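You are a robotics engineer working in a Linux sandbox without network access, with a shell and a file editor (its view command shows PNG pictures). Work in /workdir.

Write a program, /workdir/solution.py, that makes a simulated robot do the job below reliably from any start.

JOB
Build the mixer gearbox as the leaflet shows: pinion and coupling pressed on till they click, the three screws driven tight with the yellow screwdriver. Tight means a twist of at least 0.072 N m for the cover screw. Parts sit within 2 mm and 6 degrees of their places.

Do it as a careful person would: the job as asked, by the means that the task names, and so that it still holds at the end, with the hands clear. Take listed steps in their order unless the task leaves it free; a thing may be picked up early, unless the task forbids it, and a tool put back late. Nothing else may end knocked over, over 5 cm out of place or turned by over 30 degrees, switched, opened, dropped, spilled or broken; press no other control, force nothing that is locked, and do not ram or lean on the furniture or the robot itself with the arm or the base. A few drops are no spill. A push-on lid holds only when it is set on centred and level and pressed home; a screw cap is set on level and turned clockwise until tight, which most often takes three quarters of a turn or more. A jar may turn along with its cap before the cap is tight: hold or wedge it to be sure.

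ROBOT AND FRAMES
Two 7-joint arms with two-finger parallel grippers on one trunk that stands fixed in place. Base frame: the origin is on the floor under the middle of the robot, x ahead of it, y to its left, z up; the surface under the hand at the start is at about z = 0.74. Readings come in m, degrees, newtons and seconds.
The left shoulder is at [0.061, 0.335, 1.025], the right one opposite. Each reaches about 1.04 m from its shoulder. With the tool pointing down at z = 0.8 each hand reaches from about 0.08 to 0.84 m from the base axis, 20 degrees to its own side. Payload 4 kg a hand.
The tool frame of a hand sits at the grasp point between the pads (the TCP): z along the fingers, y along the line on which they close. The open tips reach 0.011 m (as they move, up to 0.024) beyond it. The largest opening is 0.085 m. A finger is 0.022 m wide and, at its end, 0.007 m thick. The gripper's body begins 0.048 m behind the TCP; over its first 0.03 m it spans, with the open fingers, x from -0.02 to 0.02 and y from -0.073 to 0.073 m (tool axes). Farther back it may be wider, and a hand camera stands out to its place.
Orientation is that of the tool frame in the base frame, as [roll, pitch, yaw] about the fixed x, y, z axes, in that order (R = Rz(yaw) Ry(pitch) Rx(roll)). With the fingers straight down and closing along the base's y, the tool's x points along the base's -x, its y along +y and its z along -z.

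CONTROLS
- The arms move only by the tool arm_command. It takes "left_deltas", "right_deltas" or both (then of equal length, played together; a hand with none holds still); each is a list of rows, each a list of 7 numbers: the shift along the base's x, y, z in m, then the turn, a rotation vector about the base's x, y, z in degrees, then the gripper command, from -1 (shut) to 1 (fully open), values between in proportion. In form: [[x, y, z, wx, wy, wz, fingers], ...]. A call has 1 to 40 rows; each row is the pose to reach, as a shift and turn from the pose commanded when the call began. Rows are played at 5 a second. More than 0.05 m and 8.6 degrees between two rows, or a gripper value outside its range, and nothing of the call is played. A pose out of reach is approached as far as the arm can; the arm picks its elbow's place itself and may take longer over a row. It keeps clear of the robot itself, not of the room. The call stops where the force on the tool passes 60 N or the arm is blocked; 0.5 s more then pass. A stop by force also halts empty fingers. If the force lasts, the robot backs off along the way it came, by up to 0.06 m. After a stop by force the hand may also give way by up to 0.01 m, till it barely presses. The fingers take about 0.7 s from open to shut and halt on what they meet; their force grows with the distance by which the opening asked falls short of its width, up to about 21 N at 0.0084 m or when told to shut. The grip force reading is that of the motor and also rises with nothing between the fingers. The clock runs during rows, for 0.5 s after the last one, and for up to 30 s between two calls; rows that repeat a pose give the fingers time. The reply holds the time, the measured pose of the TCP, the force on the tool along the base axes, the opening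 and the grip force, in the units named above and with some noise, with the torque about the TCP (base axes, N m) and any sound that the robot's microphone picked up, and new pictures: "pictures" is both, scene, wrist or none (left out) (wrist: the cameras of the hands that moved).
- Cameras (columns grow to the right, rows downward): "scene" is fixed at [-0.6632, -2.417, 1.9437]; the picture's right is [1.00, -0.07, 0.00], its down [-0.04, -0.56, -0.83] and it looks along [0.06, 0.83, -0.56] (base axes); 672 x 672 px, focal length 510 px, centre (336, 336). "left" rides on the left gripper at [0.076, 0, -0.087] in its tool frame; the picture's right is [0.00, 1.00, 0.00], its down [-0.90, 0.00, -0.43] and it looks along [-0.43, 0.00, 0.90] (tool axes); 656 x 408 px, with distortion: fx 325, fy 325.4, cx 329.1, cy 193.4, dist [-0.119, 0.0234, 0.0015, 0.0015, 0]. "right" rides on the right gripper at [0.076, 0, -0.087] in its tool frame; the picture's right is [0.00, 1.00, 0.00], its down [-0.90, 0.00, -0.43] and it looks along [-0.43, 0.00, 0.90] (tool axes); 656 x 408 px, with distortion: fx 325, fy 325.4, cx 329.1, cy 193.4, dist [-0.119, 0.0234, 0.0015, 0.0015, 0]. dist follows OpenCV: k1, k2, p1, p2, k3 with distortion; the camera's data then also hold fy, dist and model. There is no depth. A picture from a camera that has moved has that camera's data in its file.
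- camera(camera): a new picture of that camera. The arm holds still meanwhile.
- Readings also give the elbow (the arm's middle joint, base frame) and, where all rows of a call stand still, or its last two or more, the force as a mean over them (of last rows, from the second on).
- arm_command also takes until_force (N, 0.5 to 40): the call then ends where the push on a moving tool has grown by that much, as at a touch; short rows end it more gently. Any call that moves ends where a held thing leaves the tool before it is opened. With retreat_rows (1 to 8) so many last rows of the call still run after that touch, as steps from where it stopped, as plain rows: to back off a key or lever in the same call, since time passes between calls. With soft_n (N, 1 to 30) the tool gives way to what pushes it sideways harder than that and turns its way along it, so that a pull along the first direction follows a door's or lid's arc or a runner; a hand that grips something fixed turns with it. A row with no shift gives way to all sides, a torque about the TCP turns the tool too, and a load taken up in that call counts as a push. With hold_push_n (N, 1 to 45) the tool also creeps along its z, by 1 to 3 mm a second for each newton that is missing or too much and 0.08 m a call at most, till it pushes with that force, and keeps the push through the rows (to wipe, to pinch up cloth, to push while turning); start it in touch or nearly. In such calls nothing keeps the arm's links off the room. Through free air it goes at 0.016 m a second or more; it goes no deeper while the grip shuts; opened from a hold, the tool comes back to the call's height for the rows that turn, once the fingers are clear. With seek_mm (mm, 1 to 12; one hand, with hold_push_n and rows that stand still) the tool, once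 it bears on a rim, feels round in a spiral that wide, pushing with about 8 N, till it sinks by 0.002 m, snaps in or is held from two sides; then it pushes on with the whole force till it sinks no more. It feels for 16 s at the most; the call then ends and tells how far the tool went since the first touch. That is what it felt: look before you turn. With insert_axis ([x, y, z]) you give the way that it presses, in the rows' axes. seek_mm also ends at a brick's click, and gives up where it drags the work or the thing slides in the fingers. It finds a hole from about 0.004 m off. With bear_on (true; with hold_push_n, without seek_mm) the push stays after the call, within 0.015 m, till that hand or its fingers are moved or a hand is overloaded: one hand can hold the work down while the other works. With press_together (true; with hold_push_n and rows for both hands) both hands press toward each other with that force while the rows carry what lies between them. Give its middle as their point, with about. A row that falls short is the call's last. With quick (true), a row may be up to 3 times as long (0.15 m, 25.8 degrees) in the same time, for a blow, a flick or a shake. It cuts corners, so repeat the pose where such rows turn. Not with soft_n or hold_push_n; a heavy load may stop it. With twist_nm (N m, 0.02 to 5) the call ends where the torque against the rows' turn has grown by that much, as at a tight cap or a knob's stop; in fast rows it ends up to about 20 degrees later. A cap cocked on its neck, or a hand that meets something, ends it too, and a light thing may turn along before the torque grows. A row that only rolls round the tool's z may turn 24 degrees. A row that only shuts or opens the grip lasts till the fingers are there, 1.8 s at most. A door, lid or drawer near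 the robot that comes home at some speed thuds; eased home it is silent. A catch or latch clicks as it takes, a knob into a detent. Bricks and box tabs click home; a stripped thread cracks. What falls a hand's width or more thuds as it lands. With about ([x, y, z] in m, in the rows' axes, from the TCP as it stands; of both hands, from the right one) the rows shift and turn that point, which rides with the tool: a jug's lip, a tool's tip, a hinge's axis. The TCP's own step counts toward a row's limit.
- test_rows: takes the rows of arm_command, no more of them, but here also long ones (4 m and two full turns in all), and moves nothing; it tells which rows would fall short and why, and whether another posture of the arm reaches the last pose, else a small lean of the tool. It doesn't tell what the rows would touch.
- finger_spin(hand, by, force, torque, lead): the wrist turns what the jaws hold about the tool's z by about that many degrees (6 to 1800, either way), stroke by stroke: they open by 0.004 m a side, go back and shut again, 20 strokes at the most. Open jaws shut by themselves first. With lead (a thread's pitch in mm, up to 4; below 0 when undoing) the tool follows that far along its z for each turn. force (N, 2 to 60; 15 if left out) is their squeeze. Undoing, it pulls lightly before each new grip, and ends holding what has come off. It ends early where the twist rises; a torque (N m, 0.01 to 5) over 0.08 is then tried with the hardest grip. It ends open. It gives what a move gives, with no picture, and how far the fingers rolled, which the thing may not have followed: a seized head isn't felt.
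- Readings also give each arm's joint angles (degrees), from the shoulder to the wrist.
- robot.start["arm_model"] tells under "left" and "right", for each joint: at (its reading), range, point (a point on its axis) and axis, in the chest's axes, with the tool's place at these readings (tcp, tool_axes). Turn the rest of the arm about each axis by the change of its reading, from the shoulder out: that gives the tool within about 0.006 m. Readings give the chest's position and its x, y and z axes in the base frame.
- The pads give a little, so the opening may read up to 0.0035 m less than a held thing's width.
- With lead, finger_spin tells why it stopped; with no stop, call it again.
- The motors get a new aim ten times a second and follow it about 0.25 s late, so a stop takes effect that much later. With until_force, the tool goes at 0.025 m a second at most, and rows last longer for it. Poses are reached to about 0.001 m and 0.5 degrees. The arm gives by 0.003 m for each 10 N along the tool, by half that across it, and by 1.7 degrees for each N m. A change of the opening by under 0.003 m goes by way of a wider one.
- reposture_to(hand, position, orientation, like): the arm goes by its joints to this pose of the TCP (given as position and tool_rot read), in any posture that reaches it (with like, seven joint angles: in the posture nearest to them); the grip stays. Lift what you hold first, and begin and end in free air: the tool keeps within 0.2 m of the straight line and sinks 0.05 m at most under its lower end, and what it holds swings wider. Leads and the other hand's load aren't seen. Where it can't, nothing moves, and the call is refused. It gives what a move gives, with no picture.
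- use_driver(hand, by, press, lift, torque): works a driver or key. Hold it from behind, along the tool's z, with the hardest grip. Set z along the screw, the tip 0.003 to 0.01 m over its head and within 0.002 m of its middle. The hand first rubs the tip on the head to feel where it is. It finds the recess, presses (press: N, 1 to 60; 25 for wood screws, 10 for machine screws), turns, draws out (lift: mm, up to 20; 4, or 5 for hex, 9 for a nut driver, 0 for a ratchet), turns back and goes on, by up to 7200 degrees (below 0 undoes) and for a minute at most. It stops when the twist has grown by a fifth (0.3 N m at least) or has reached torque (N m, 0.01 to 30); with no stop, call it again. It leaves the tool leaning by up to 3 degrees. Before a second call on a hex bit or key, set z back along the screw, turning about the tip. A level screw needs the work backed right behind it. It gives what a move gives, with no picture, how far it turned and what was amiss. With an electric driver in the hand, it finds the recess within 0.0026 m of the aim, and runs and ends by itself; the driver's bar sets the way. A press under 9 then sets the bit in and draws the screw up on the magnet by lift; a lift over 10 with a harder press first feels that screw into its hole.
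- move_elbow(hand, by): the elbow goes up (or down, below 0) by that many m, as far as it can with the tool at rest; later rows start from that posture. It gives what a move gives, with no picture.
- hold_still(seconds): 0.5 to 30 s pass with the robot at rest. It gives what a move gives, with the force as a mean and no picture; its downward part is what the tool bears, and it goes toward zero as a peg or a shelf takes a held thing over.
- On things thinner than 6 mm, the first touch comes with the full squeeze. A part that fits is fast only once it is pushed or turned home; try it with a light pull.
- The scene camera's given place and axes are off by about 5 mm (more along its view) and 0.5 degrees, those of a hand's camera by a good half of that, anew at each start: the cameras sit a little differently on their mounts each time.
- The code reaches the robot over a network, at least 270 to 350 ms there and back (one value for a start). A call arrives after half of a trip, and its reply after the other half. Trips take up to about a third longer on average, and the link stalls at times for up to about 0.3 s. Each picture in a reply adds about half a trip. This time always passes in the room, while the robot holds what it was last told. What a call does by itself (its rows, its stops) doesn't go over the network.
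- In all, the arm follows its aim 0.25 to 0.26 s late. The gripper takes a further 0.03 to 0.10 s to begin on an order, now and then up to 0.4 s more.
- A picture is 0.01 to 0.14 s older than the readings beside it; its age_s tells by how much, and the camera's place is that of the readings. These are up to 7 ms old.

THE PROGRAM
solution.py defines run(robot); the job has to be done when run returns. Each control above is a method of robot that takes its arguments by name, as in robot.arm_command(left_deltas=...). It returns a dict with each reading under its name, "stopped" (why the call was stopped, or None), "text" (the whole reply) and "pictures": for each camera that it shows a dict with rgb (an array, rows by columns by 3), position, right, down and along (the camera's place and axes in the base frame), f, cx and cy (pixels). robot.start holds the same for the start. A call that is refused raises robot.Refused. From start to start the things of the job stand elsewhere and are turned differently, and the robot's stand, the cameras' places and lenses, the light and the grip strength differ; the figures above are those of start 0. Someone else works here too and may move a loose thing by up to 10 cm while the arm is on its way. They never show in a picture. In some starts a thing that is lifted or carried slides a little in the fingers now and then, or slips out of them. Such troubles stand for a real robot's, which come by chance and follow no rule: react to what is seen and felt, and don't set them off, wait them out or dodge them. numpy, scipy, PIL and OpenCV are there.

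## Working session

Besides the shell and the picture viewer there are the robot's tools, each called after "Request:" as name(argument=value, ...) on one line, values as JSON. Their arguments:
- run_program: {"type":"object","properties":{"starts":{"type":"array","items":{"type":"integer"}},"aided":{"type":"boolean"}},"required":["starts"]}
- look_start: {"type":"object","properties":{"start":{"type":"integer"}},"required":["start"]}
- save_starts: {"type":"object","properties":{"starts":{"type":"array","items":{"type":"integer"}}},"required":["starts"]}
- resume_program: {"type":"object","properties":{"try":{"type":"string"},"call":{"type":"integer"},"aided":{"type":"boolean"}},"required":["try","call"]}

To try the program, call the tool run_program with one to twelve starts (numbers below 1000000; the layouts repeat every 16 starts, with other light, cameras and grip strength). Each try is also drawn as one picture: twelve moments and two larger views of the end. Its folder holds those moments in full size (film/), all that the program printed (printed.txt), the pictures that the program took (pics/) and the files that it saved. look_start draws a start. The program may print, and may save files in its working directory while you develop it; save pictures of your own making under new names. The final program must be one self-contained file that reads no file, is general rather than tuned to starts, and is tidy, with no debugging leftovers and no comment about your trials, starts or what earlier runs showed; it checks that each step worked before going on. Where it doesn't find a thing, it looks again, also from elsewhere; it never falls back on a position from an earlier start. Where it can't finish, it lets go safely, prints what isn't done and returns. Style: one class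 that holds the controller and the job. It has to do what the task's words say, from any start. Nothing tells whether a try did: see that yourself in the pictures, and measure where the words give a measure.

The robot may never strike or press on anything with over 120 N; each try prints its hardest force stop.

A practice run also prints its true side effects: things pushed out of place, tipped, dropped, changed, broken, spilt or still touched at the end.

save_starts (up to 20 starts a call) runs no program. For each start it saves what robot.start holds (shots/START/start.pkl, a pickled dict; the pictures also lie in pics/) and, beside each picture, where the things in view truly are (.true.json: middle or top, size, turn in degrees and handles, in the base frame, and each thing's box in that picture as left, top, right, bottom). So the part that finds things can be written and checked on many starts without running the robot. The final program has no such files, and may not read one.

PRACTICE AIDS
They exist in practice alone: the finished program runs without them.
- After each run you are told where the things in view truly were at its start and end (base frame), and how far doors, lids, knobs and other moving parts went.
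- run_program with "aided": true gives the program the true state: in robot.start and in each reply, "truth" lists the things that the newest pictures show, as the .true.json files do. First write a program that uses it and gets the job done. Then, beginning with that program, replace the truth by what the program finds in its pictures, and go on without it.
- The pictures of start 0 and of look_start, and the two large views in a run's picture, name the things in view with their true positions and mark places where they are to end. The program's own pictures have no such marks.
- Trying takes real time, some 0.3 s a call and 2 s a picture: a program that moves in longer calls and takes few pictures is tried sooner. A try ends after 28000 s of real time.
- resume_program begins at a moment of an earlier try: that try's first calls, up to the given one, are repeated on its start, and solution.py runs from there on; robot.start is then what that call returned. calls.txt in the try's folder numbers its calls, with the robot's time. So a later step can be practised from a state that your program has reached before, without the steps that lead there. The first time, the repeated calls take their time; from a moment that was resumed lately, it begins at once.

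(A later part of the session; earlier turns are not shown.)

```bash
cd /workdir; cat src/f_*.py
```

```text
# ---------------------------------------------------------------- planning grips

def filled(corners, spacing):
    """Points all through a box with these eight corners: two quadrangles, one above the other."""
    box = corners.reshape(2, 4, 3)[:, [0, 1, 3, 2]].reshape(2, 2, 2, 3)
    for axis in range(3):
        count = int(np.linalg.norm(np.diff(box, axis=axis), axis=-1).max() / spacing) + 2
        box = np.linspace(box.take(0, axis), box.take(1, axis), count, axis=axis)
    return box.reshape(-1, 3)


@lru_cache(maxsize=None)
def hand_underside(lean, opening_mm):
    """The lowest points of the hand, from the TCP, at heading 0."""
    body = [((-40, 40), (-40, 40), (-150, -72)), ((59, 100), (-15, 15), (-130, -69)), ((-56, -33), (-19, 19), (-118, -82)),
            ((-52, 83), (-53, 53), (-175, -127)), ((-52, 52), (-52, 52), (-370, -150))]
    points = [filled(box, 3 * MM) for box in finger_boxes(opening_mm * MM)]
    points += [filled(np.array([(x, y, z) for x in xs for y, z in rectangle(*ys, *zs)]) * MM, 7 * MM) for xs, ys, zs in body]
    points = np.vstack(points) @ tool_axes(0, lean).T
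    points = points[np.argsort(points[:, 2])]
    size = np.where(np.linalg.norm(points, axis=1, keepdims=True) < 0.04, 1.5 * MM, 5 * MM)
    return points[np.unique((np.round(points[:, :2] / size) * size) @ [1, 1e4], return_index=True)[1]]


def tops(thing, points):
    """The height of the thing's top over these points; 0 beside it."""
    shares = thing.shape.entries(thing.local(points * [1, 1, 0] + UP), -thing.axes[2])
    return np.maximum(1 - shares.min(-1), 0)


class Relief:
    """The heights of all that is on the bench, grown by several margins, for keeping the hand clear of it."""
    MARGINS = (1, 2, 4, 8)

    def __init__(self, bench, things, clutter):
        self.bench, self.grid = bench, level_grid(bench.board.foot, 0, (0.4, 0.6), MM)
        behind = bench.board.local(self.grid)[..., 0] - bench.half[0] - 0.02
        leaflet = bench.board.foot[2] + np.minimum(behind * np.tan(np.radians(62)), 0.28)
        heights = np.where(behind > 0, leaflet, 0)
        heights[self.cells(clutter)] = bench.top + 0.0105
        for thing in things:
            rows, columns = self.cells(thing.placed(thing.shape.corners))
            window = np.s_[rows.min():rows.max() + 1, columns.min():columns.max() + 1]
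            heights[window] = np.maximum(heights[window], tops(thing, self.grid[window]))
        self.taken = heights > 0
        ground = bench.ground(self.grid) + 1.3 * MM
        self.layers = [cv2.dilate(np.maximum(ground, heights + min(margin, 3) * MM).astype(np.float32),
                                  cv2.getStructuringElement(cv2.MORPH_ELLIPSE, (2 * margin + 1,) * 2)) for margin in self.MARGINS]

    def cells(self, points):
        return tuple(np.clip(((points[..., i] - self.grid[0, 0, i]) / MM + 0.5).astype(int), 0, self.grid.shape[i] - 1) for i in (0, 1))

    def room(self, positions, headings, lean, opening):
        """How many of the margins the hand keeps at each of these places."""
        axes = np.stack([level(headings), level(headings + 90), UP + 0 * positions], 1)
        points = positions[:, None] + hand_underside(round(lean), round(opening / MM)) @ axes
        near = points[..., 2] < self.layers[-1][self.cells(points)]
        owners, points = np.nonzero(near)[0], points[near]
        return sum(np.bincount(owners, points[:, 2] < layer[self.cells(points)], len(headings)) == 0 for layer in self.layers)

    def free_spots(self, radius, count):
        """Places on the board with most room round them."""
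        free = self.bench.on_board(self.grid) & ~self.taken
        space = np.minimum(cv2.distanceTransform(free.astype(np.uint8), cv2.DIST_L2, 5) * MM, radius + 0.04)
        score = space - 0.05 * np.linalg.norm(self.grid[..., :2] - (0.47, 0), axis=-1)
        spots = []
        for _ in range(count):
            best = np.unravel_index(score.argmax(), score.shape)
            if space[best] > radius + 0.01:
                spots.append(np.array([*self.grid[best][:2], self.bench.top]))
            score[np.linalg.norm(self.grid - self.grid[best], axis=-1) < 0.09] = -1
        return spots


@dataclass
class Grip:
    """A way to hold a thing: held is the thing in tool axes, foot its place, pitch its tilt about the jaws' line
    and skew the extra gap that each finger needs where the thing lies aslant between them."""
    held: Thing
    foot: np.ndarray
    width: float
    headings: np.ndarray
    lean: float
    pitch: float
    cost: float
    skew: float = 0


@dataclass
class Reach:
    """A pose of a hand, with the posture and the opening that go with it."""
    hand: str
    pose: np.ndarray
    posture: tuple
    opening: float
    cost: float


@dataclass
class Plan:
    grip: Grip
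    take: Reach
    put: Reach
    goal: Thing


def handle_grips(driver):
    """Grips on the screwdriver's handle, slanting so that the hand camera sees the bit and the arm reaches far.
    Some come from a little to one side and turn it as the jaws close."""
    for aside, along, above in product((0, -6, 6, -12, 12), (166, 160, 152), (6, 7.5, 9, 11)):
        point = driver.placed([0, 0, along * MM])
        foot, lying = point + turn(UP, aside) @ (driver.foot - point), turn(UP, aside) @ driver.axes
        heading, lean = bearing(driver.axis) + aside, driver.tilt - 30
        axes = tool_axes(heading, lean)
        held = Thing(DRIVER, (foot - point - above * MM * UP) @ axes, axes.T @ lying)
        cost = abs(aside) + (166 - along) / 4 + above / 3
        yield Grip(held, foot, 0.033, np.array([heading]), lean, driver.tilt, cost, abs(aside) * MM / 2)


def grips(thing):
    """The ways to grip the thing as it stands or lies, the most promising first."""
    shape, found = thing.shape, []
    if shape.flats and thing.tilt < 20:
        choices = [np.array([bearing(thing.axes @ level(flat)) - 90]) for flat in shape.flats]
    elif thing.tilt < 1:
        choices = [np.arange(0.0, 360, 10)]
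    else:
        choices = [np.array([bearing(thing.axis) + half]) for half in (0, 180)]
    for headings in choices:
        out, across = level(headings[0]), level(headings[0] + 90)
        squared = thing.moved(0, turn(out, np.degrees(np.arcsin(thing.axis @ across))))
        pitch = np.degrees(np.arctan2(squared.axis @ out, squared.axis[2]))
        leans = [lean for lean in range(-30, 66, 5) if -35 < lean - pitch < 96 and (thing.tilt > 20 or abs(lean) <= 30)]
        for rank, (low, high) in enumerate(shape.holds):
            extent = shape.corners[np.isclose(shape.corners[:, 2], high)] @ (across @ squared.axes)
            width, tip = np.ptp(extent), finger_tip(np.ptp(extent))
            ledge = np.hypot(*shape.corners[shape.corners[:, 2] <= low + 1e-6, :2].T).max() > width / 2 + 1.5 * MM + 0.004 * (shape is COUPLING)
            band = squared.placed(np.outer(np.linspace(low, high, 12), UP)) + across * (extent.max() + extent.min()) / 2
            pad = np.array([(x, 0, z) for x in (-0.011, 0.011) for z in (tip, tip - 0.038)])
            for lean, side, depth in product(leans, (0, -4, 4, -7.5, 7.5), (-2, 0, 1, 2, 3, 4, 5, 6.5, 8)):
                axes = tool_axes(headings[0], lean)
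                position = band.mean(0) - axes @ [side * MM, 0, tip - depth * MM]
                on_pad = (band - position) @ axes
                contact = ramp(np.minimum(0.011 - abs(on_pad[:, 0]), tip - on_pad[:, 2]), 0, 2.5 * MM).mean()
                if contact * (high - low) < 2.5 * MM or ledge and squared.local(position + pad @ axes.T)[:, 2].min() < low + 1.2 * MM:
                    continue
                cost = (4 * max(0, 1 - contact * max(1, (high - low) / 0.009)) + (abs(lean) + abs(lean - pitch)) / 25
                        + abs(side) / 10 + abs(depth - 4.9) / 20 + rank)
                held = Thing(shape, (squared.foot - position) @ axes, axes.T @ squared.axes)
                found.append(Grip(held, squared.foot, width, headings, lean, pitch, cost))
    return sorted(found, key=lambda grip: grip.cost)


def shifting_grips(thing):
    """Grips across and along a lying thing, for moving it as it lies to where there is more room."""
    corners, found = thing.placed(thing.shape.corners), []
    for above, side, quarter in product((2, 3.5), (0, -4, 4, -7.5, 7.5), range(4) if abs(thing.tilt - 90) < 30 else ()):
        heading = bearing(thing.axis) + 90 * quarter
        axes = tool_axes(heading, 0)
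        extent = (corners - thing.middle) @ axes[:, 1]
        position = thing.middle + axes @ [side * MM, (extent.max() + extent.min()) / 2, 0]
        position[2] = corners[:, 2].min() + finger_tip(np.ptp(extent)) + above * MM
        held = Thing(thing.shape, (thing.foot - position) @ axes, axes.T @ thing.axes)
        found.append(Grip(held, thing.foot, np.ptp(extent), np.array([heading]), 0, 0, above + abs(side) / 5))
    return found


def overhead(hand, pose, ceiling, held=None):
    """The pose, raised if need be until the hand and what it holds are above the ceiling.
    Where that would overstretch the arm, the hand leans a little towards the shoulder."""
    lean = pose[..., 4].flat[0]
    lowest = hand_underside(round(lean), 0)[:, 2].min()
    if held:
        lowest = min(lowest, (held.placed(held.shape.corners) @ tool_axes(0, lean)[2]).min())
    high = raised(pose, np.maximum(0, ceiling - lowest - pose[..., 2]))
    before, after = (np.linalg.norm(wrist_of(end) - shoulder(hand), axis=-1) for end in (pose, high))
    excess = np.clip(after - np.maximum(before, UPPER_ARM + FOREARM - 0.02), 0, 0.03)
    high[..., 4] -= np.degrees(excess / WRIST_TO_TCP) * dot(level(pose[..., 3]), unit(pose[..., :3] - shoulder(hand)))
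    return high


class Planner:
    """Chooses hand, grip and poses for taking a thing from where it lies to one of some goals.

    postures tells for each hand that may be used what each of its postures costs."""
    CROWDING = np.array([np.inf, 3, 1.5, 0.5, 0])
    TAKING = {7 * MM: 0, 4.5 * MM: 0.5, 3 * MM: 1.5}
    PUTTING = {6 * MM: 0, 3 * MM: 0.3}

    def __init__(self, relief, ceiling, poses, postures):
        self.relief, self.ceiling, self.poses, self.postures, self.strains = relief, ceiling, poses, postures, {}

    def strain(self, hand, positions, headings, lean, held):
        """What these poses cost the arm in each of the postures."""
        poses, other = hand_pose(hand, positions, headings, lean), HANDS[hand == 'left']
        apart = np.min([np.linalg.norm((points - PARKED[other])[:, :2], axis=1) for points in (positions, wrist_of(poses))], axis=0)
        effort = abs(poses[:, 3] - self.poses[hand][3]) / 400 + np.linalg.norm(positions - self.poses[hand][:3], axis=1)
        ends, costs = np.stack([poses, overhead(hand, poses, self.ceiling, held)]), []
        for posture, extra in self.postures[hand].items():
            slack = ease(hand, ends, posture).min(0)
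            costs.append(np.where((slack > 0) & (apart > 0.27), 2 * ramp(slack, 20, 0) + effort + extra, np.inf))
        return np.array(costs)

    def reaches(self, grip, foot, headings, lean, gaps, limits):
        """For each hand, the best way within its limit to hold the thing with its foot at this place."""
        positions = foot - tool_axes(headings, lean) @ grip.held.foot
        key = (*np.round(foot, 2), headings[0], len(headings), lean, grip.width)
        if key not in self.strains:
            self.strains[key] = {hand: self.strain(hand, positions, headings, lean, grip.held) for hand in self.postures}
        strains = self.strains[key]
        tried = np.any([strains[hand].min(0) < limit for hand, limit in limits.items()], axis=0)
        crowding = np.full((len(gaps), len(headings)), np.inf)
        if tried.any():
            room = self.relief.room(positions[tried], headings[tried], lean, grip.width)
            tried[tried], room = room > 0, room[room > 0]
            for row, (gap, extra) in zip(crowding, gaps.items()):
                opened = self.relief.room(positions[tried], headings[tried], lean, grip.width + 2 * gap)
                row[tried] = self.CROWDING[np.minimum(room, opened)] + extra
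        best = {}
        for hand, limit in limits.items():
            costs = strains[hand].min(0) + crowding.min(0)
            i = costs.argmin()
            if costs[i] < limit:
                posture, gap = list(self.postures[hand])[strains[hand][:, i].argmin()], list(gaps)[crowding[:, i].argmin()]
                best[hand] = Reach(hand, hand_pose(hand, positions[i], headings[i], lean), posture, grip.width + 2 * gap, costs[i])
        return best

    def puts(self, grip, goal, loosely, limits):
        """The ways to bring the gripped thing to the goal; loosely, it may be set down with some tilt left."""
        lean, foot, shape = grip.lean - grip.pitch, goal.foot, goal.shape
        spare = lean - np.clip(lean, -30, 65) if loosely else 0
        if abs(spare) > shape.steady:
            return {}
        if loosely:
            foot = foot - UP * (shape.corners @ (tool_axes(0, lean - spare) @ grip.held.axes)[2]).min()
        headings = np.arange(0.0, 360, 10)
        if shape is COVER:
            headings = np.array([bearing(goal.axes[:, 0]) - bearing(tool_axes(0, lean) @ grip.held.axes[:, 0])])
        extra = abs(spare) / 6
        found = self.reaches(grip, foot, headings, lean - spare, self.PUTTING, {hand: limit - extra for hand, limit in limits.items()})
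        return {hand: replace(reach, cost=reach.cost + extra) for hand, reach in found.items()}

    def resting_places(self, shape, axes):
        return [Thing(shape, spot, axes) for spot in self.relief.free_spots(shape.radius, 5)]

    def takes(self, grip, limit):
        gaps = {gap + grip.skew: cost for gap, cost in self.TAKING.items()}
        return self.reaches(grip, grip.foot, grip.headings, grip.lean, gaps, dict.fromkeys(self.postures, limit))

    def borrow(self, tool, home):
        """A plan for taking a tool and laying it down at its home, or failing that where it lies now."""
        plans = []
        for grip, back in zip(handle_grips(tool), handle_grips(home)):
            for hand, take in self.takes(grip, 30).items():
                put = self.takes(back, 30).get(hand)
                plans.append((not put, grip.cost + take.cost, Plan(grip, take, put or take, home if put else tool)))
        return min(plans, key=lambda entry: entry[:2])[2] if plans else None

    def plan(self, choices, goals, loosely=False):
        best, limit = None, 30
        for grip in choices:
            if grip.cost > limit:
                break
            takes = self.takes(grip, limit - grip.cost)
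            for goal in goals if takes else ():
                limits = {hand: limit - grip.cost - take.cost for hand, take in takes.items()}
                for hand, put in self.puts(grip, goal, loosely, limits).items():
                    if grip.cost + takes[hand].cost + put.cost < limit:
                        best, limit = Plan(grip, takes[hand], put, goal), grip.cost + takes[hand].cost + put.cost - 0.2
        return best
```

```bash
cd /workdir; sed -n 1,345p src/g_*.py
```

```text
# ---------------------------------------------------------------- the controller and the job

class GearboxBuilder:
    ATTEMPTS = 10
    HOVER = 0.055
    POSTURES = {USUAL: 0, (45, False): 3}  # with what each costs in planning
    TOOL_POSTURES = {(0, True): 0, (20, True): 0}
    DRIVING_POSTURE = (80, True)
    STROKE, PRESS, TWIST = 100, 6, 0.1  # degrees, N and N m; the screws are tight from 0.072 N m on
    EASING = np.array([6, 1.5, 0]) * MM  # how far a stroke may ease the screwdriver back: along the pads and across them

    def __init__(self, robot):
        self.robot, self.reading = robot, dict(robot.start)
        self.posture = dict.fromkeys(HANDS, USUAL)
        self.opening = dict.fromkeys(HANDS, FULLY_OPEN)
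        self.holding = dict.fromkeys(HANDS)
        self.aim, self.heading = {}, {}
        for hand in HANDS:
            self.resume(hand)
        self.mounts = {hand: np.zeros(6) for hand in HANDS}
        self.bench = self.case = self.clutter = None
        self.ceiling = BOARD_TOP + 0.13
        self.wanted = [seat.shape for seat in GEAR_TRAIN + SCREW_SEATS + [COUPLING_SEAT]] + [DRIVER]
        self.loose, self.mounted, self.tight, self.struck, self.views = [], [], [], [], []
        self.stale = False  # whether things may lie elsewhere than listed
        self.taken_at = {}  # for each hand, where it took what it holds
        self.driver_home = None
        self.setbacks = Counter()  # how often each hand has failed in each posture in the present step

    # ------------------------------------------------------------ moving

    def call(self, control, **arguments):
        try:
            self.reading.update(getattr(self.robot, control)(**arguments))
        except self.robot.Refused as refusal:
            raise Trouble(f'{control} was refused: {refusal}') from None

    def measured(self, hand):
        return (np.array(self.reading[hand + '_position']),
                Rotation.from_euler('xyz', self.reading[hand + '_tool_rot'], degrees=True).as_matrix())

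    def joints(self, hand):
        return np.array(self.reading[hand + '_joint angles'])

    def flipped(self, hand):
        return self.joints(hand)[5] < 0

    def swivel(self, hand):
        position, axes = self.measured(hand)
        _, up, out = elbow_frame(hand, position - WRIST_TO_TCP * axes[:, 2])
        upper_arm = self.reading[hand + '_elbow'] - shoulder(hand)
        return np.degrees(np.arctan2(upper_arm @ out, upper_arm @ up))

    def pose(self, hand):
        position, axes = self.aim[hand]
        heading = self.heading[hand] + wrap(bearing(axes[:, 1]) - 90 - self.heading[hand])
        return np.array([*position, heading, np.degrees(np.arctan2(-axes[:, 2] @ level(heading), -axes[2, 2]))])

    def miss(self, hand, pose):
        return np.linalg.norm(self.measured(hand)[0] - pose[:3])

    def fingers(self, hand):
        return 2 * self.opening[hand] / FULLY_OPEN - 1

    def row(self, hand, pose):
        position, axes = self.aim[hand]
        rotation = Rotation.from_matrix(tool_axes(*pose[3:]) @ axes.T).as_rotvec(degrees=True)
        return [float(value) for value in (*(pose[:3] - position), *rotation, self.fingers(hand))]

    def path(self, hand, stops, step=0.045):
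        here, poses = self.pose(hand), []
        for stop in stops:
            way = stop - here
            count = int(max(np.linalg.norm(way[:3]) / step, np.hypot(*way[3:]) / 8)) + 1
            poses += [here + way * (i + 1) / count for i in range(count)] + [stop]
            here = stop
        return poses + [here]

    def play(self, paths, pictures='none', **options):
        """Moves the hands through their poses together. Returns False if they were stopped on the way."""
        count = max(map(len, paths.values()))
        for first in range(0, count, 40):
            parts = {hand: (path + path[-1:] * count)[first:min(first + 40, count)] for hand, path in paths.items()}
            rows = {hand + '_deltas': [self.row(hand, pose) for pose in part] for hand, part in parts.items()}
            self.call('arm_command', pictures=pictures if first + 40 >= count else 'none', **rows, **options)
            for hand, (*_, end) in parts.items():
                self.aim[hand], self.heading[hand] = (end[:3], tool_axes(*end[3:])), end[3]
                if self.reading['stopped'] or self.miss(hand, end) > 0.008:
                    self.resume(hand)
            if self.reading['stopped']:
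                return False
        return True

    def resume(self, hand):
        """Takes the measured pose for the commanded one, after a call that ended in a place of its own."""
        self.aim[hand] = self.measured(hand)
        if self.posture[hand] == USUAL and not self.flipped(hand):
            self.heading[hand] = bearing(self.aim[hand][0] - shoulder(hand)) + 180 - SIDE[hand] * self.joints(hand)[6]

    def move(self, hand, *stops, step=0.045, **options):
        if not self.play({hand: self.path(hand, stops, step)}, **options):
            raise Trouble('the move was stopped: ' + self.reading['stopped'])

    def settle(self, hand, pose, tolerance):
        """Goes to the pose and corrects until the hand, or the foot of what it holds, is there within the tolerance."""
        point = self.holding[hand].held.foot if self.holding[hand] else np.zeros(3)
        for tries_left in range(6, -1, -1):
            self.move(hand, pose, step=0.02)
            position, axes = self.measured(hand)
            error = position - pose[:3] + (axes - tool_axes(*pose[3:])) @ point
            if np.linalg.norm(error) < (tolerance if tries_left else 3 * MM):
                return
            self.aim[hand] = pose[:3] + 0.7 * error, self.aim[hand][1]
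        raise Trouble('the hand does not get to its place')

    def push_down(self, hand, force, rows, seek=0):
        self.call('arm_command', hold_push_n=force, insert_axis=[0, 0, -1], **({'seek_mm': seek} if seek else {}),
                  **{hand + '_deltas': [[0, 0, 0, 0, 0, 0, self.fingers(hand)]] * rows})
        self.resume(hand)

    def unload(self, hand):
        """Gives way sideways until the hand no longer strains at what it holds."""
        for _ in range(3):
            force = np.array(self.reading[hand + '_force'][:2])
            if np.hypot(*force) > 2:
                self.move(hand, self.pose(hand) + [*np.clip(0.22 * force, -2, 2) * MM, 0, 0, 0])

    def unroll(self, hand):
        """Levels the line of the jaws, which a move that fell short may have left aslant."""
        *way, fingers = self.row(hand, self.pose(hand))
        count = int(np.linalg.norm(way[3:]) / 8)
        if count:
            self.call('arm_command', **{hand + '_deltas': [[*row, fingers] for row in np.linspace(0, way, count + 2).tolist()]})
            self.resume(hand)

    def set_fingers(self, hand, opening):
        self.opening[hand] = opening
        self.move(hand, self.pose(hand))

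    def overhead(self, hand, pose):
        return overhead(hand, pose, self.ceiling, self.holding[hand] and self.holding[hand].held)

    def swing(self, hand, joints, floor=0):
        """Goes by the joints to these angles, with the TCP no lower than the floor. Tells whether the arm could."""
        (x, y, z), rotation = hand_frame(hand, joints)
        try:
            self.call('reposture_to', hand=hand, position=[float(x), float(y), float(max(z, floor))],
                      orientation=rotation.as_euler('xyz', degrees=True).tolist(), like=joints.tolist())
        except Trouble:
            return False
        return True

    def swing_high(self, hand, joints):
        """Swings to these angles in short stages, turning the wrist while the arm is held high."""
        start, load = self.joints(hand), self.holding[hand]
        stops = np.array([start, [*ARM_HIGH, *start[4:]], [*ARM_HIGH, *joints[4:]], joints])
        stages = [q for a, b in zip(stops, stops[1:]) for q in np.linspace(a, b, int(abs(b - a).max() / 40) + 2)[1:]]
        for stage in stages[:-1]:
            self.swing(hand, stage, self.ceiling + 0.18 + (np.linalg.norm(load.held.foot) if load else 0))
        return self.swing(hand, joints)

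    def gateway(self, hand, pose, posture):
        """A pose high over this one, drawn in or stood up as far as the posture needs."""
        inward = np.array([*level(bearing(shoulder(hand) - pose[:3])), 0, 0])
        poses = [raised(self.overhead(hand, (pose + pull * inward) * [1, 1, 1, 1, share]), SWING)
                 for pull, share in product(np.arange(0, 0.25, 0.04), (1, 0.75, 0.5))]
        return max(poses, key=lambda pose: min(ease(hand, pose, posture), 6))

    def reposture(self, hand, pose, posture):
        """Goes to the pose in another posture; where it can't, the arm goes back to where it began."""
        self.move(hand, raised(self.overhead(hand, self.pose(hand)), SWING))
        start, joints = self.joints(hand), joint_angles(hand, pose, *posture)[0]
        arrived = self.swing(hand, joints) or self.swing_high(hand, joints)
        if arrived:
            self.posture[hand], self.heading[hand] = posture, pose[3]
        else:
            self.swing_high(hand, start)
        self.resume(hand)
        if not arrived:
            raise Trouble('the arm cannot change its posture')

    def can_assume(self, hand, posture):
        """A swing does not flip the wrist of a loaded hand; that happens only by itself, in the course of a move."""
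        return not self.holding[hand] or self.flipped(hand) == posture[1]

    def tidy_posture(self, hand):
        """Brings the arm back to its usual posture if it has drifted from it. Tells whether it did."""
        q = self.joints(hand)
        drifted = self.posture[hand] != USUAL or q[1] < 0 or q[5] < 0 or abs(q[4]) > 120 or abs(self.swivel(hand)) > 65
        if not drifted or not self.can_assume(hand, USUAL):
            return False
        self.reposture(hand, self.gateway(hand, hand_pose(hand, MIDWAY[hand], 180, 0), (15, False)), (15, False))
        self.posture[hand] = USUAL
        self.resume(hand)
        return True

    def travel(self, hand, pose, posture=USUAL):
        """Takes the hand to the pose over the top of everything, with the other one out of the way."""
        self.park(HANDS[hand == 'left'])
        here = self.pose(hand)
        if posture != USUAL:
            pose = pose + [0, 0, 0, 360 * round((here[3] - pose[3]) / 360), 0]
        way, above = pose - here, self.overhead(hand, pose)
        if posture == self.posture[hand] and np.hypot(*way[:2]) < 0.012 and np.hypot(*way[3:]) < 6:
            self.move(hand, pose)
            return
        if posture != USUAL and self.can_assume(hand, posture):
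            self.reposture(hand, self.gateway(hand, pose, posture), posture)
            self.move(hand, above)
        else:
            self.tidy_posture(hand)
            self.move(hand, self.overhead(hand, self.pose(hand)), above)
            if self.tidy_posture(hand):
                self.move(hand, above)
        if self.miss(hand, above) > 0.01:
            raise Trouble('the place is out of reach')
        self.move(hand, pose)

    def park(self, hand):
        if self.miss(hand, PARKED[hand]) > 0.02:
            self.tidy_posture(hand)
            self.move(hand, self.overhead(hand, self.pose(hand)), hand_pose(hand, PARKED[hand], 180, 0))

    # ------------------------------------------------------------ looking

    def view(self, hand):
        view = View(self.reading['pictures'][hand], self.mounts[hand], self.reading[hand + '_grip_width'])
        view.overlook(self.bench.edges if self.bench else ())
        return view

    def look(self, hand):
        self.call('camera', camera=hand)
        return self.view(hand)

    def look_at(self, hand, target, distance, facing, lean):
        self.travel(hand, viewpoint(hand, target, distance, facing, lean))
        return self.look(hand)

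    def survey(self, centre, turned_by):
        """Pictures of the whole bench, taken with both hands side by side."""
        views = []
        for hand in HANDS:
            self.opening[hand] = FULLY_OPEN
            self.tidy_posture(hand)
        for x, y in ((-0.155, 0.3), (-0.155, 0.1), (0.04, 0.1), (0.04, 0.3)):
            paths = {}
            for hand, target in zip(HANDS, (centre + [x, y, 0], centre + [x, y - 0.4, 0])):
                facing = 180 - SIDE[hand] * turned_by - bearing(target - shoulder(hand))
                paths[hand] = self.path(hand, [self.overhead(hand, self.pose(hand)), viewpoint(hand, target, 0.3, facing, 25)])
            if not self.play(paths, pictures='wrist'):
                raise Trouble('the survey was stopped: ' + self.reading['stopped'])
            views += [self.view(hand) for hand in HANDS]
        return views

    def find_bench(self):
        """Finds the board and the case, and learns from the holes in its posts how the cameras sit on the hands."""
        views = [View(self.robot.start['pictures']['scene'], np.zeros(6))] + [self.view(hand) for hand in HANDS]
        centre, yaw = find_board(views, BOARD_TOP, 2 * BOARD.corners.max(0)) or (np.array([0.57, 0, BOARD_TOP]), 0)
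        for turned_by in (0, 30):
            self.views = self.survey(centre, turned_by)
            centre, yaw = find_board(self.views, BOARD_TOP, 2 * BOARD.corners.max(0)) or (centre, yaw)
            guess = Thing(CASE, centre + CASE_ON_BOARD * level(yaw), turn(UP, yaw - 90))
            views = self.views + [self.look_at(hand, guess.foot + POST_TOP * MM * UP, 0.21, facing, lean)
                                  for hand in HANDS for facing, lean in ((70, 5), (180, 20), (290, 5))]
            self.case = fit_case(guess, views, 0.025, list(self.mounts.values()))
            if self.case:
                board = Thing(BOARD, self.case.foot - CASE_ON_BOARD * level(yaw) - BOARD.height * UP, self.case.axes @ turn(UP, 90))
                self.bench = Bench(refine(board, self.views, [self.case], 4 * MM), self.views)
                self.ceiling = self.bench.top + 0.13
                return
        raise Missing('the gear case was not found')

    def fixed(self):
        return [self.case] + self.mounted

    def besides(self, thing):
        return [other for other in self.fixed() + self.loose if other is not thing]

    def take_stock(self, afresh=True):
        """Lists the loose things that the latest survey shows; unless afresh, those that it confirms are kept."""
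        known = [thing for thing in self.loose
                 if not afresh and credible(rated(thing, best_views(self.views, thing.middle, 3), self.fixed()))]
        missing = Counter(self.wanted) - Counter(thing.shape for thing in known)
        self.loose = known + self.bench.find(missing, self.views, self.fixed() + known)
        self.clutter = self.bench.clutter(self.views, self.fixed() + self.loose)
        self.stale = False

    def pick_out(self, shape):
        """A loose thing of this shape; if there is none, the bench is looked over again, from other sides too."""
        for turned_by in (None, 0, 30, -30, 55, -55)[self.stale:]:
            if turned_by is not None:
                self.views = self.survey(self.bench.board.foot + BOARD.height * UP, turned_by)
                self.take_stock(afresh=turned_by != 0)
            things = [thing for thing in self.loose if thing.shape is shape and (credible(thing) or self.doubts(thing) < 2)]
            for thing in sorted(things, key=lambda thing: (not credible(thing), self.doubts(thing), -thing.evidence)):
                plain = shape in (COVER, DRIVER) or thing.tilt < 1 and credible(thing, 1.25)
                found = thing if plain else self.study(thing)
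                if found:
                    return found
        raise Missing(f'the {shape.name} was not found')

    def doubts(self, thing):
        """How often a thing of this shape at this place has come to nothing."""
        return sum(other.shape is thing.shape and np.linalg.norm(other.middle - thing.middle) < 0.008 for other in self.struck)

    def strike(self, thing):
        self.loose.remove(thing)
        self.struck.append(thing)

    def relist(self, thing, fit):
        self.loose[self.loose.index(thing)] = fit
        return fit

    def study(self, thing):
        """The loose thing as close pictures from three sides show it; if they don't, it is struck off the list."""
        hand = min(HANDS, key=lambda hand: np.linalg.norm(thing.middle - shoulder(hand)))
        relief, lifts, views = Relief(self.bench, self.fixed() + self.loose, self.clutter), np.arange(0, 0.25, 0.01), []
        self.opening[hand] = FULLY_OPEN
        for facing, lean in ((100, 0), (180, 20), (260, 0)):
            pose = viewpoint(hand, thing.middle, 0.15 + 2 * thing.shape.extent, facing, lean, floor=0)
            room = relief.room(raised(pose, lifts - 0.01)[:, :3], pose[3] + 0 * lifts, pose[4], FULLY_OPEN)
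            self.travel(hand, raised(pose, lifts[room.argmax()]))
            views.append(self.look(hand))
        fit = self.bench.locate(thing.shape, thing.middle, views, self.besides(thing))
        if credible(fit, 0.9) and not (thing.shape is SCREW and self.bench.fixture(fit, views, self.besides(thing))):
            return self.relist(thing, fit)
        self.strike(thing)
        return None

    def relocate(self, hand, thing):
        """The loose thing as the hand sees it from where it is, or else as a study finds it."""
        guess = thing if thing.shape is COVER else replace(thing, slack=Thing.slack)
        fit = sighted(guess, self.look(hand), 6 * MM, self.besides(thing))
        fit = self.relist(thing, replace(fit, slack=thing.slack)) if credible(fit) else self.study(thing)
        if not fit:
            raise Trouble(f'the {thing.shape.name} is not where it was seen')
        return fit

    # ------------------------------------------------------------ handling

    def planner(self, thing):
        hands, costs = (self.driving_hands(), self.TOOL_POSTURES) if thing.shape is DRIVER else (dict.fromkeys(HANDS, 0), self.POSTURES)
        postures = {hand: {posture: extra + cost + self.setbacks[hand, posture] for posture, cost in costs.items()}
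                    for hand, extra in hands.items()}
        return Planner(Relief(self.bench, self.besides(thing), self.clutter), self.ceiling,
```

```bash
cd /workdir; sed -n 346,700p src/g_*.py
```

```text
                       {hand: self.pose(hand) for hand in HANDS}, postures)

    def plan(self, thing, goal):
        """A plan for taking the thing to the goal; else for standing it up on a free spot, or shifting it there."""
        planner = self.planner(thing)
        if thing.shape is DRIVER:
            plan = planner.borrow(thing, self.driver_home or thing)
        else:
            direct = goal and (thing.tilt < (20 if thing.shape is COVER else 1) or thing.shape is SCREW)
            choices, spots = grips(thing), planner.resting_places(thing.shape, self.case.axes)
            plan = (direct and planner.plan(choices, [goal]) or planner.plan(choices, spots, loosely=True)
                    or planner.plan(shifting_grips(thing), spots, loosely=True))
        if not plan:
            self.strike(thing)
            raise Crowded(f'there is no way to grip the {thing.shape.name}')
        return plan

    def fetch(self, shape, goal=None):
        """Picks up a thing, a part for its goal, and returns the plan that it was gripped for."""
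        thing = self.pick_out(shape)
        try:
            return self.pick_up(thing, goal)
        except Crowded:
            self.make_room(thing)
            raise

    def make_room(self, thing):
        """Moves the nearest small part from beside the thing to a free spot."""
        def gap(other):
            return np.linalg.norm(thing.placed(thing.shape.corners) - other.middle, axis=1).min() - other.shape.radius

        neighbours = [other for other in self.loose if other.shape not in (COVER, DRIVER, SCREW) and gap(other) < 0.045]
        if neighbours:
            self.loose.append(thing)
            self.set_down(self.pick_up(min(neighbours, key=gap), None).put)

    def pick_up(self, thing, goal):
        plan = self.plan(thing, goal)
        for _ in range(3):
            take = plan.take
            self.opening[take.hand] = min(take.opening + 0.02, FULLY_OPEN)
            self.approach(take, self.HOVER)
            thing = self.relocate(take.hand, thing)
            plan = self.plan(thing, goal)
            if plan.take.hand == take.hand and abs(wrap(plan.take.pose[3] - take.pose[3])) < 25:
                break
        self.grasp(plan, thing)
        return plan

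    def approach(self, reach, height):
        """Goes to this height over a planned pose. A way that fails counts against that hand and posture."""
        try:
            self.travel(reach.hand, raised(reach.pose, height), reach.posture)
        except Trouble:
            self.setbacks[reach.hand, reach.posture] += 3
            raise

    def grasp(self, plan, thing):
        take, grip, hand = plan.take, plan.grip, plan.take.hand
        clear = thing.placed(thing.shape.corners)[:, 2].max() + 0.028 - take.pose[2]
        self.opening[hand] = take.opening
        self.approach(take, self.HOVER)
        pose = np.array([*take.pose[:3], *self.pose(hand)[3:]])
        self.strike(thing)
        self.settle(hand, raised(pose, min(clear, 0.03)), (take.opening - grip.width) / 6)
        if not self.play({hand: self.path(hand, [pose], 0.008)}, until_force=5) and self.miss(hand, pose) > 2.5 * MM:
            raise Trouble(f'the fingers met something beside the {thing.shape.name}')
        self.set_fingers(hand, 0)
        if not self.grips(hand, grip):
            self.release(take)
            raise Trouble(f'the fingers did not close on the {thing.shape.name}')
        position, axes = self.measured(hand)
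        foot = (grip.foot - position) @ axes
        self.holding[hand] = replace(grip, held=replace(grip.held, foot=np.array([foot[0], grip.held.foot[1], foot[2]])))
        self.taken_at[hand] = take
        if thing.shape is DRIVER:
            self.driver_home = self.driver_home or thing
        self.move(hand, raised(pose, 0.02), self.overhead(hand, raised(pose, 0.02)))
        self.check_grip(hand)

    def grips(self, hand, grip):
        return -4.5 * MM < self.reading[hand + '_grip_width'] - grip.width < 3.5 * MM

    def check_grip(self, hand):
        if not self.grips(hand, self.holding[hand]):
            raise Trouble(f'the {self.holding[hand].held.shape.name} is not in the fingers as it should be')

    def in_hand(self, hand):
        """The held thing, where it is in the room."""
        position, axes = self.measured(hand)
        held = self.holding[hand].held
        return replace(held, foot=position + axes @ held.foot, axes=axes @ held.axes)

    def release(self, reach):
        hand = reach.hand
        self.set_fingers(hand, max(reach.opening, min(self.reading[hand + '_grip_width'] + 5 * MM, FULLY_OPEN)))
        self.holding[hand] = None
        self.move(hand, raised(self.pose(hand), 0.02), step=0.01)
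        self.move(hand, self.overhead(hand, self.pose(hand)))

    def lower(self, hand, by):
        """Lowers the hand until it or its load touches something."""
        self.play({hand: self.path(hand, [raised(self.pose(hand), -by)], 0.003)}, until_force=1.5)

    def set_down(self, put):
        self.approach(put, 0.02)
        self.lower(put.hand, 0.024)
        self.release(put)

    def goal(self, seat):
        return Thing(seat.shape, self.case.placed(np.array([*seat.xy, seat.height]) * MM), self.case.axes)

    def insert(self, put, seat):
        """Feels the held part onto its seat and presses it home."""
        hand, goal, lift = put.hand, self.goal(seat), (seat.entry - seat.height + 2) * MM
        self.approach(put, lift + 0.012)
        orientation = self.pose(hand)[3:]
        pose = np.array([*goal.foot - tool_axes(*orientation) @ self.holding[hand].held.foot, *orientation])
        for seek in seat.seeks:
            self.check_grip(hand)
            self.settle(hand, raised(pose, lift), 0.6 * MM)
            self.push_down(hand, seat.push, 5 if seek else 12, seek)
            self.check_grip(hand)
            if 'snap' in self.reading['text'] if seat.clicks else self.in_hand(hand).foot[2] - goal.foot[2] < 1.5 * MM:
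                self.unload(hand)
                return
            self.move(hand, raised(self.pose(hand), 0.004), step=0.002)
            self.move(hand, raised(self.pose(hand), pose[2] + lift + 0.012 - self.pose(hand)[2]), step=0.01)
        raise Trouble(f'the {seat.shape.name} does not go onto its seat')

    def inspect(self, hand, part, match):
        """Looks, from up to three sides, whether the part is at its place. One that sits askew counts as loose."""
        self.opening[hand] = FULLY_OPEN
        views = []
        for facing in (180, 120, 240):
            views.append(self.look_at(hand, part.middle, 0.19, facing, 18))
            if sighted(part, views[-1], 2 * MM, self.fixed()).match > match:
                return
        askew = replace(part.moved(3 * MM * UP), slack=(4 * MM, 8))
        askew = refine(refine(askew, views, self.fixed(), 5 * MM), views, self.fixed())
        if credible(askew) and askew.match > match:
            self.loose.append(askew)
        raise Trouble(f'the {part.shape.name} is not seen on its seat')

    def mount(self, seat):
        """Mounts a part. Returns False if it could only be laid ready for that."""
        goal = self.goal(seat)
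        plan = self.fetch(seat.shape, goal)
        if plan.goal is not goal:
            self.set_down(plan.put)
            return False
        self.insert(plan.put, seat)
        if seat.shape is COUPLING:
            goal.axes = turn(UP, bearing(self.in_hand(plan.put.hand).axes[:, 0]))
        self.release(plan.put)
        self.inspect(plan.put.hand, goal, seat.match)
        self.mounted.append(goal)
        self.wanted.remove(seat.shape)
        self.loose = [thing for thing in self.loose if thing.shape in self.wanted]
        return True

    # ------------------------------------------------------------ driving the screws

    def driving_hands(self):
        """The hands that reach the screws well, each with its cost: the screwdriver lies ready for the right one."""
        reach = {hand: np.hypot(*(post_holes(self.case) - shoulder(hand))[:, :2].T).max() for hand in HANDS}
        return {hand: cost for hand, cost in zip(HANDS, (8, 0)) if reach[hand] <= max(0.765, min(reach.values()))}

    def driving_pose(self, hand, tip, heading):
        """The pose in which the held screwdriver stands upright with its tip at this place."""
        held = self.holding[hand].held
        lean = np.degrees(np.arctan2(held.axis[0], -held.axis[2]))
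        heading = self.heading[hand] + wrap(heading - self.heading[hand])
        return np.array([*tip - tool_axes(heading, lean) @ held.foot, heading, lean])

    def sight_bit(self, hand, height):
        """Measures in a picture, which is returned, how the screwdriver is held; its tip is at this height."""
        view, driver = self.look(hand), self.in_hand(hand)
        ring = driver.placed([0, 0, DRIVER.prisms[0][2]])
        mark = ring + 2.4 * MM * unit(np.cross(driver.axis, np.cross(view.place - ring, driver.axis)))
        pixel = find_bit(view, view.project(mark), 14)
        if pixel is None:
            raise Trouble('the screwdriver has shifted in the fingers')
        eye, ray = view.place + driver.foot - mark, view.ray(pixel)
        (position, axes), held = self.measured(hand), self.holding[hand].held
        foot = (eye + ray * (height - eye[2]) / ray[2] - position) @ axes
        swing = np.cross(held.axis, unit(held.foot - held.axis * (held.axis @ held.foot) - foot))
        self.holding[hand].held = replace(held, foot=foot, axes=Rotation.from_rotvec(swing).as_matrix() @ held.axes)
        return view

    def gauge_bit(self, hand, screw, heading):
        """Finds the tip by resting it on the cover beside the screw."""
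        spot = self.case.placed([*0.8 * self.case.local(screw.foot)[:2], COVER_TOP * MM])
        self.move(hand, self.driving_pose(hand, spot + 0.02 * UP, heading))
        self.push_down(hand, 3, 36)
        self.check_grip(hand)
        if self.reading[hand + '_force'][2] < 0.5:
            raise Trouble('the bit does not come to rest on the cover')
        self.sight_bit(hand, spot[2])
        self.move(hand, raised(self.pose(hand), 0.02))

    def take_aim(self, hand, screw, heading, trust):
        """Holds the bit over the screw and measures both in one picture; trust is the picture's weight for the screw."""
        self.move(hand, self.driving_pose(hand, screw.placed(RECESS * UP) + 0.014 * UP, heading))
        if self.swivel(hand) < self.DRIVING_POSTURE[0] - 15:
            elbow = joint_angles(hand, self.pose(hand), *self.DRIVING_POSTURE)[1]
            self.call('move_elbow', hand=hand, by=float(elbow[2] - self.reading[hand + '_elbow'][2]))
        self.check_grip(hand)
        view = self.sight_bit(hand, self.in_hand(hand).foot[2])
        fit = sighted(screw, view, 3 * MM, self.besides(screw) + [self.in_hand(hand)])
        if fit.match > 0.25:
            screw.foot[:2] += trust * (fit.foot - screw.foot)[:2]

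    def stroke(self, hand, recess, heading, hold):
        """Presses the bit into the recess and turns, easing the tip back towards its place hold in tool axes.

        Returns how far over the recess the tip ended, and whether the twist stopped the turn."""
        start = self.driving_pose(hand, recess + 0.006 * UP, heading)
        self.settle(hand, start, 0.7 * MM)
        drift = tool_axes(0, start[4]) @ (self.holding[hand].held.foot - hold)
        back = turn(UP, heading) @ np.clip(drift, -self.EASING, self.EASING)
        turning = [swung(start + [*back * min(2 * share, 1), 0, 0], recess, -share * self.STROKE)
                   for share in np.linspace(0, 1, 15)[1:]]
        self.play({hand: [start] * 6 + turning}, hold_push_n=self.PRESS, insert_axis=[0, 0, -1], twist_nm=self.TWIST)
        self.resume(hand)
        over, twisted = self.in_hand(hand).foot[2] - recess[2], 'torque' in (self.reading['stopped'] or '')
        lifted = raised(self.pose(hand), max(0.014 - over, 0.012))
        returning = [swung(lifted, recess, angle) for angle in np.linspace(0, start[3] - lifted[3], 15)]
        if not self.play({hand: self.path(hand, [lifted]) + returning}):
            raise Trouble('the move was stopped: ' + self.reading['stopped'])
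        return over, twisted

    def drive(self, hand, screw, hold):
        """Drives a screw in, stroke by stroke, until its head is down and it has withstood the twist three times.

        Where a stroke ends at an unexpected height, the tip is gauged anew."""
        heading = bearing(screw.foot - shoulder(hand)) + self.STROKE / 2
        self.travel(hand, self.driving_pose(hand, screw.foot + 0.035 * UP, heading), self.DRIVING_POSTURE)
        highest = self.goal(SCREW_SEATS[0]).foot[2]
        lowest, stops, gauged = highest - SCREW_TRAVEL, 0, False
        for _ in range(48):
            if not gauged:
                self.gauge_bit(hand, screw, heading)
            self.take_aim(hand, screw, heading, 0.4 if gauged else 1)
            over, twisted = self.stroke(hand, screw.placed(RECESS * UP), heading, hold)
            down = abs(over) < 2 * MM and screw.foot[2] < lowest + 2 * MM
            screw.foot[2] = np.clip(screw.foot[2] + 0.4 * np.clip(over, -2 * MM, 2 * MM) - 0.15 * MM, lowest, highest)
            gauged = abs(over) < 2 * MM and (down or not twisted)
            stops = stops + 1 if twisted and down else 0
            if stops == 3:
                return
        raise Trouble('a screw does not get tight')

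    def tighten(self):
        """Drives the screws that are not tight yet and lays the screwdriver down again."""
        screws = [screw for screw in self.mounted if screw.shape is SCREW and screw not in self.tight]
        if screws:
            plan = self.fetch(DRIVER)
            hand = plan.take.hand
            self.move(hand, self.overhead(hand, np.array([*self.pose(hand)[:4], -20])))
            for screw in screws:
                self.drive(hand, screw, plan.grip.held.foot)
                self.tight.append(screw)
            self.set_down(plan.put)
        self.stale = True
        return True

    def return_driver(self):
        """Tells whether the screwdriver is seen at its home; if it is not, it is taken there."""
        driver, home = self.pick_out(DRIVER), self.driver_home
        at_home = np.linalg.norm(driver.middle - home.middle) < 0.03 and driver.axis @ home.axis > np.cos(np.radians(20))
        if not at_home:
            self.set_down(self.pick_up(driver, None).put)
        return at_home

    # ------------------------------------------------------------ the job

    def prepare(self):
        self.find_bench()
        self.take_stock()
        return True

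    def recover(self):
        """Gets the hands up and free: what one still holds goes back to where it was taken from."""
        self.stale = True
        for hand in HANDS:
            self.unroll(hand)
            self.move(hand, self.overhead(hand, self.pose(hand)), step=0.015)
            if self.holding[hand] and self.reading[hand + '_grip_width'] > 3 * MM:
                self.set_down(self.taken_at[hand])
            self.holding[hand] = None

    def persist(self, step):
        """Tries a step until it has worked. Tells whether it has."""
        self.setbacks.clear()
        for attempt in range(self.ATTEMPTS):
            try:
                if attempt:
                    self.recover()
                if step():
                    return True
            except Trouble as trouble:
                print(f'Trouble: {trouble}.')
                if isinstance(trouble, Missing):
                    break
        return False

    def withdraw(self, hand):
        """Parks the hand; what it could not put back is first lowered onto whatever is under it."""
        if self.holding[hand]:
            self.lower(hand, 0.3)
            self.release(self.taken_at[hand])
        self.park(hand)

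    def build(self):
        steps = [('finding the case', self.prepare)]
        steps += [(f'mounting the {seat.shape.name}', partial(self.mount, seat)) for seat in GEAR_TRAIN + SCREW_SEATS]
        steps += [('driving the screws tight', self.tighten), ('mounting the coupling', partial(self.mount, COUPLING_SEAT)),
                  ('laying the screwdriver back', self.return_driver)]
        while steps and self.persist(steps[0][1]):
            steps.pop(0)
        for ending in [self.recover] + [partial(self.withdraw, hand) for hand in HANDS]:
            try:
                ending()
            except Trouble as trouble:
                print(f'Trouble: {trouble}.')
        print('Not done: ' + ', '.join(name for name, _ in steps) + '.' if steps else 'The gearbox is built.')


def run(robot):
    GearboxBuilder(robot).build()
```

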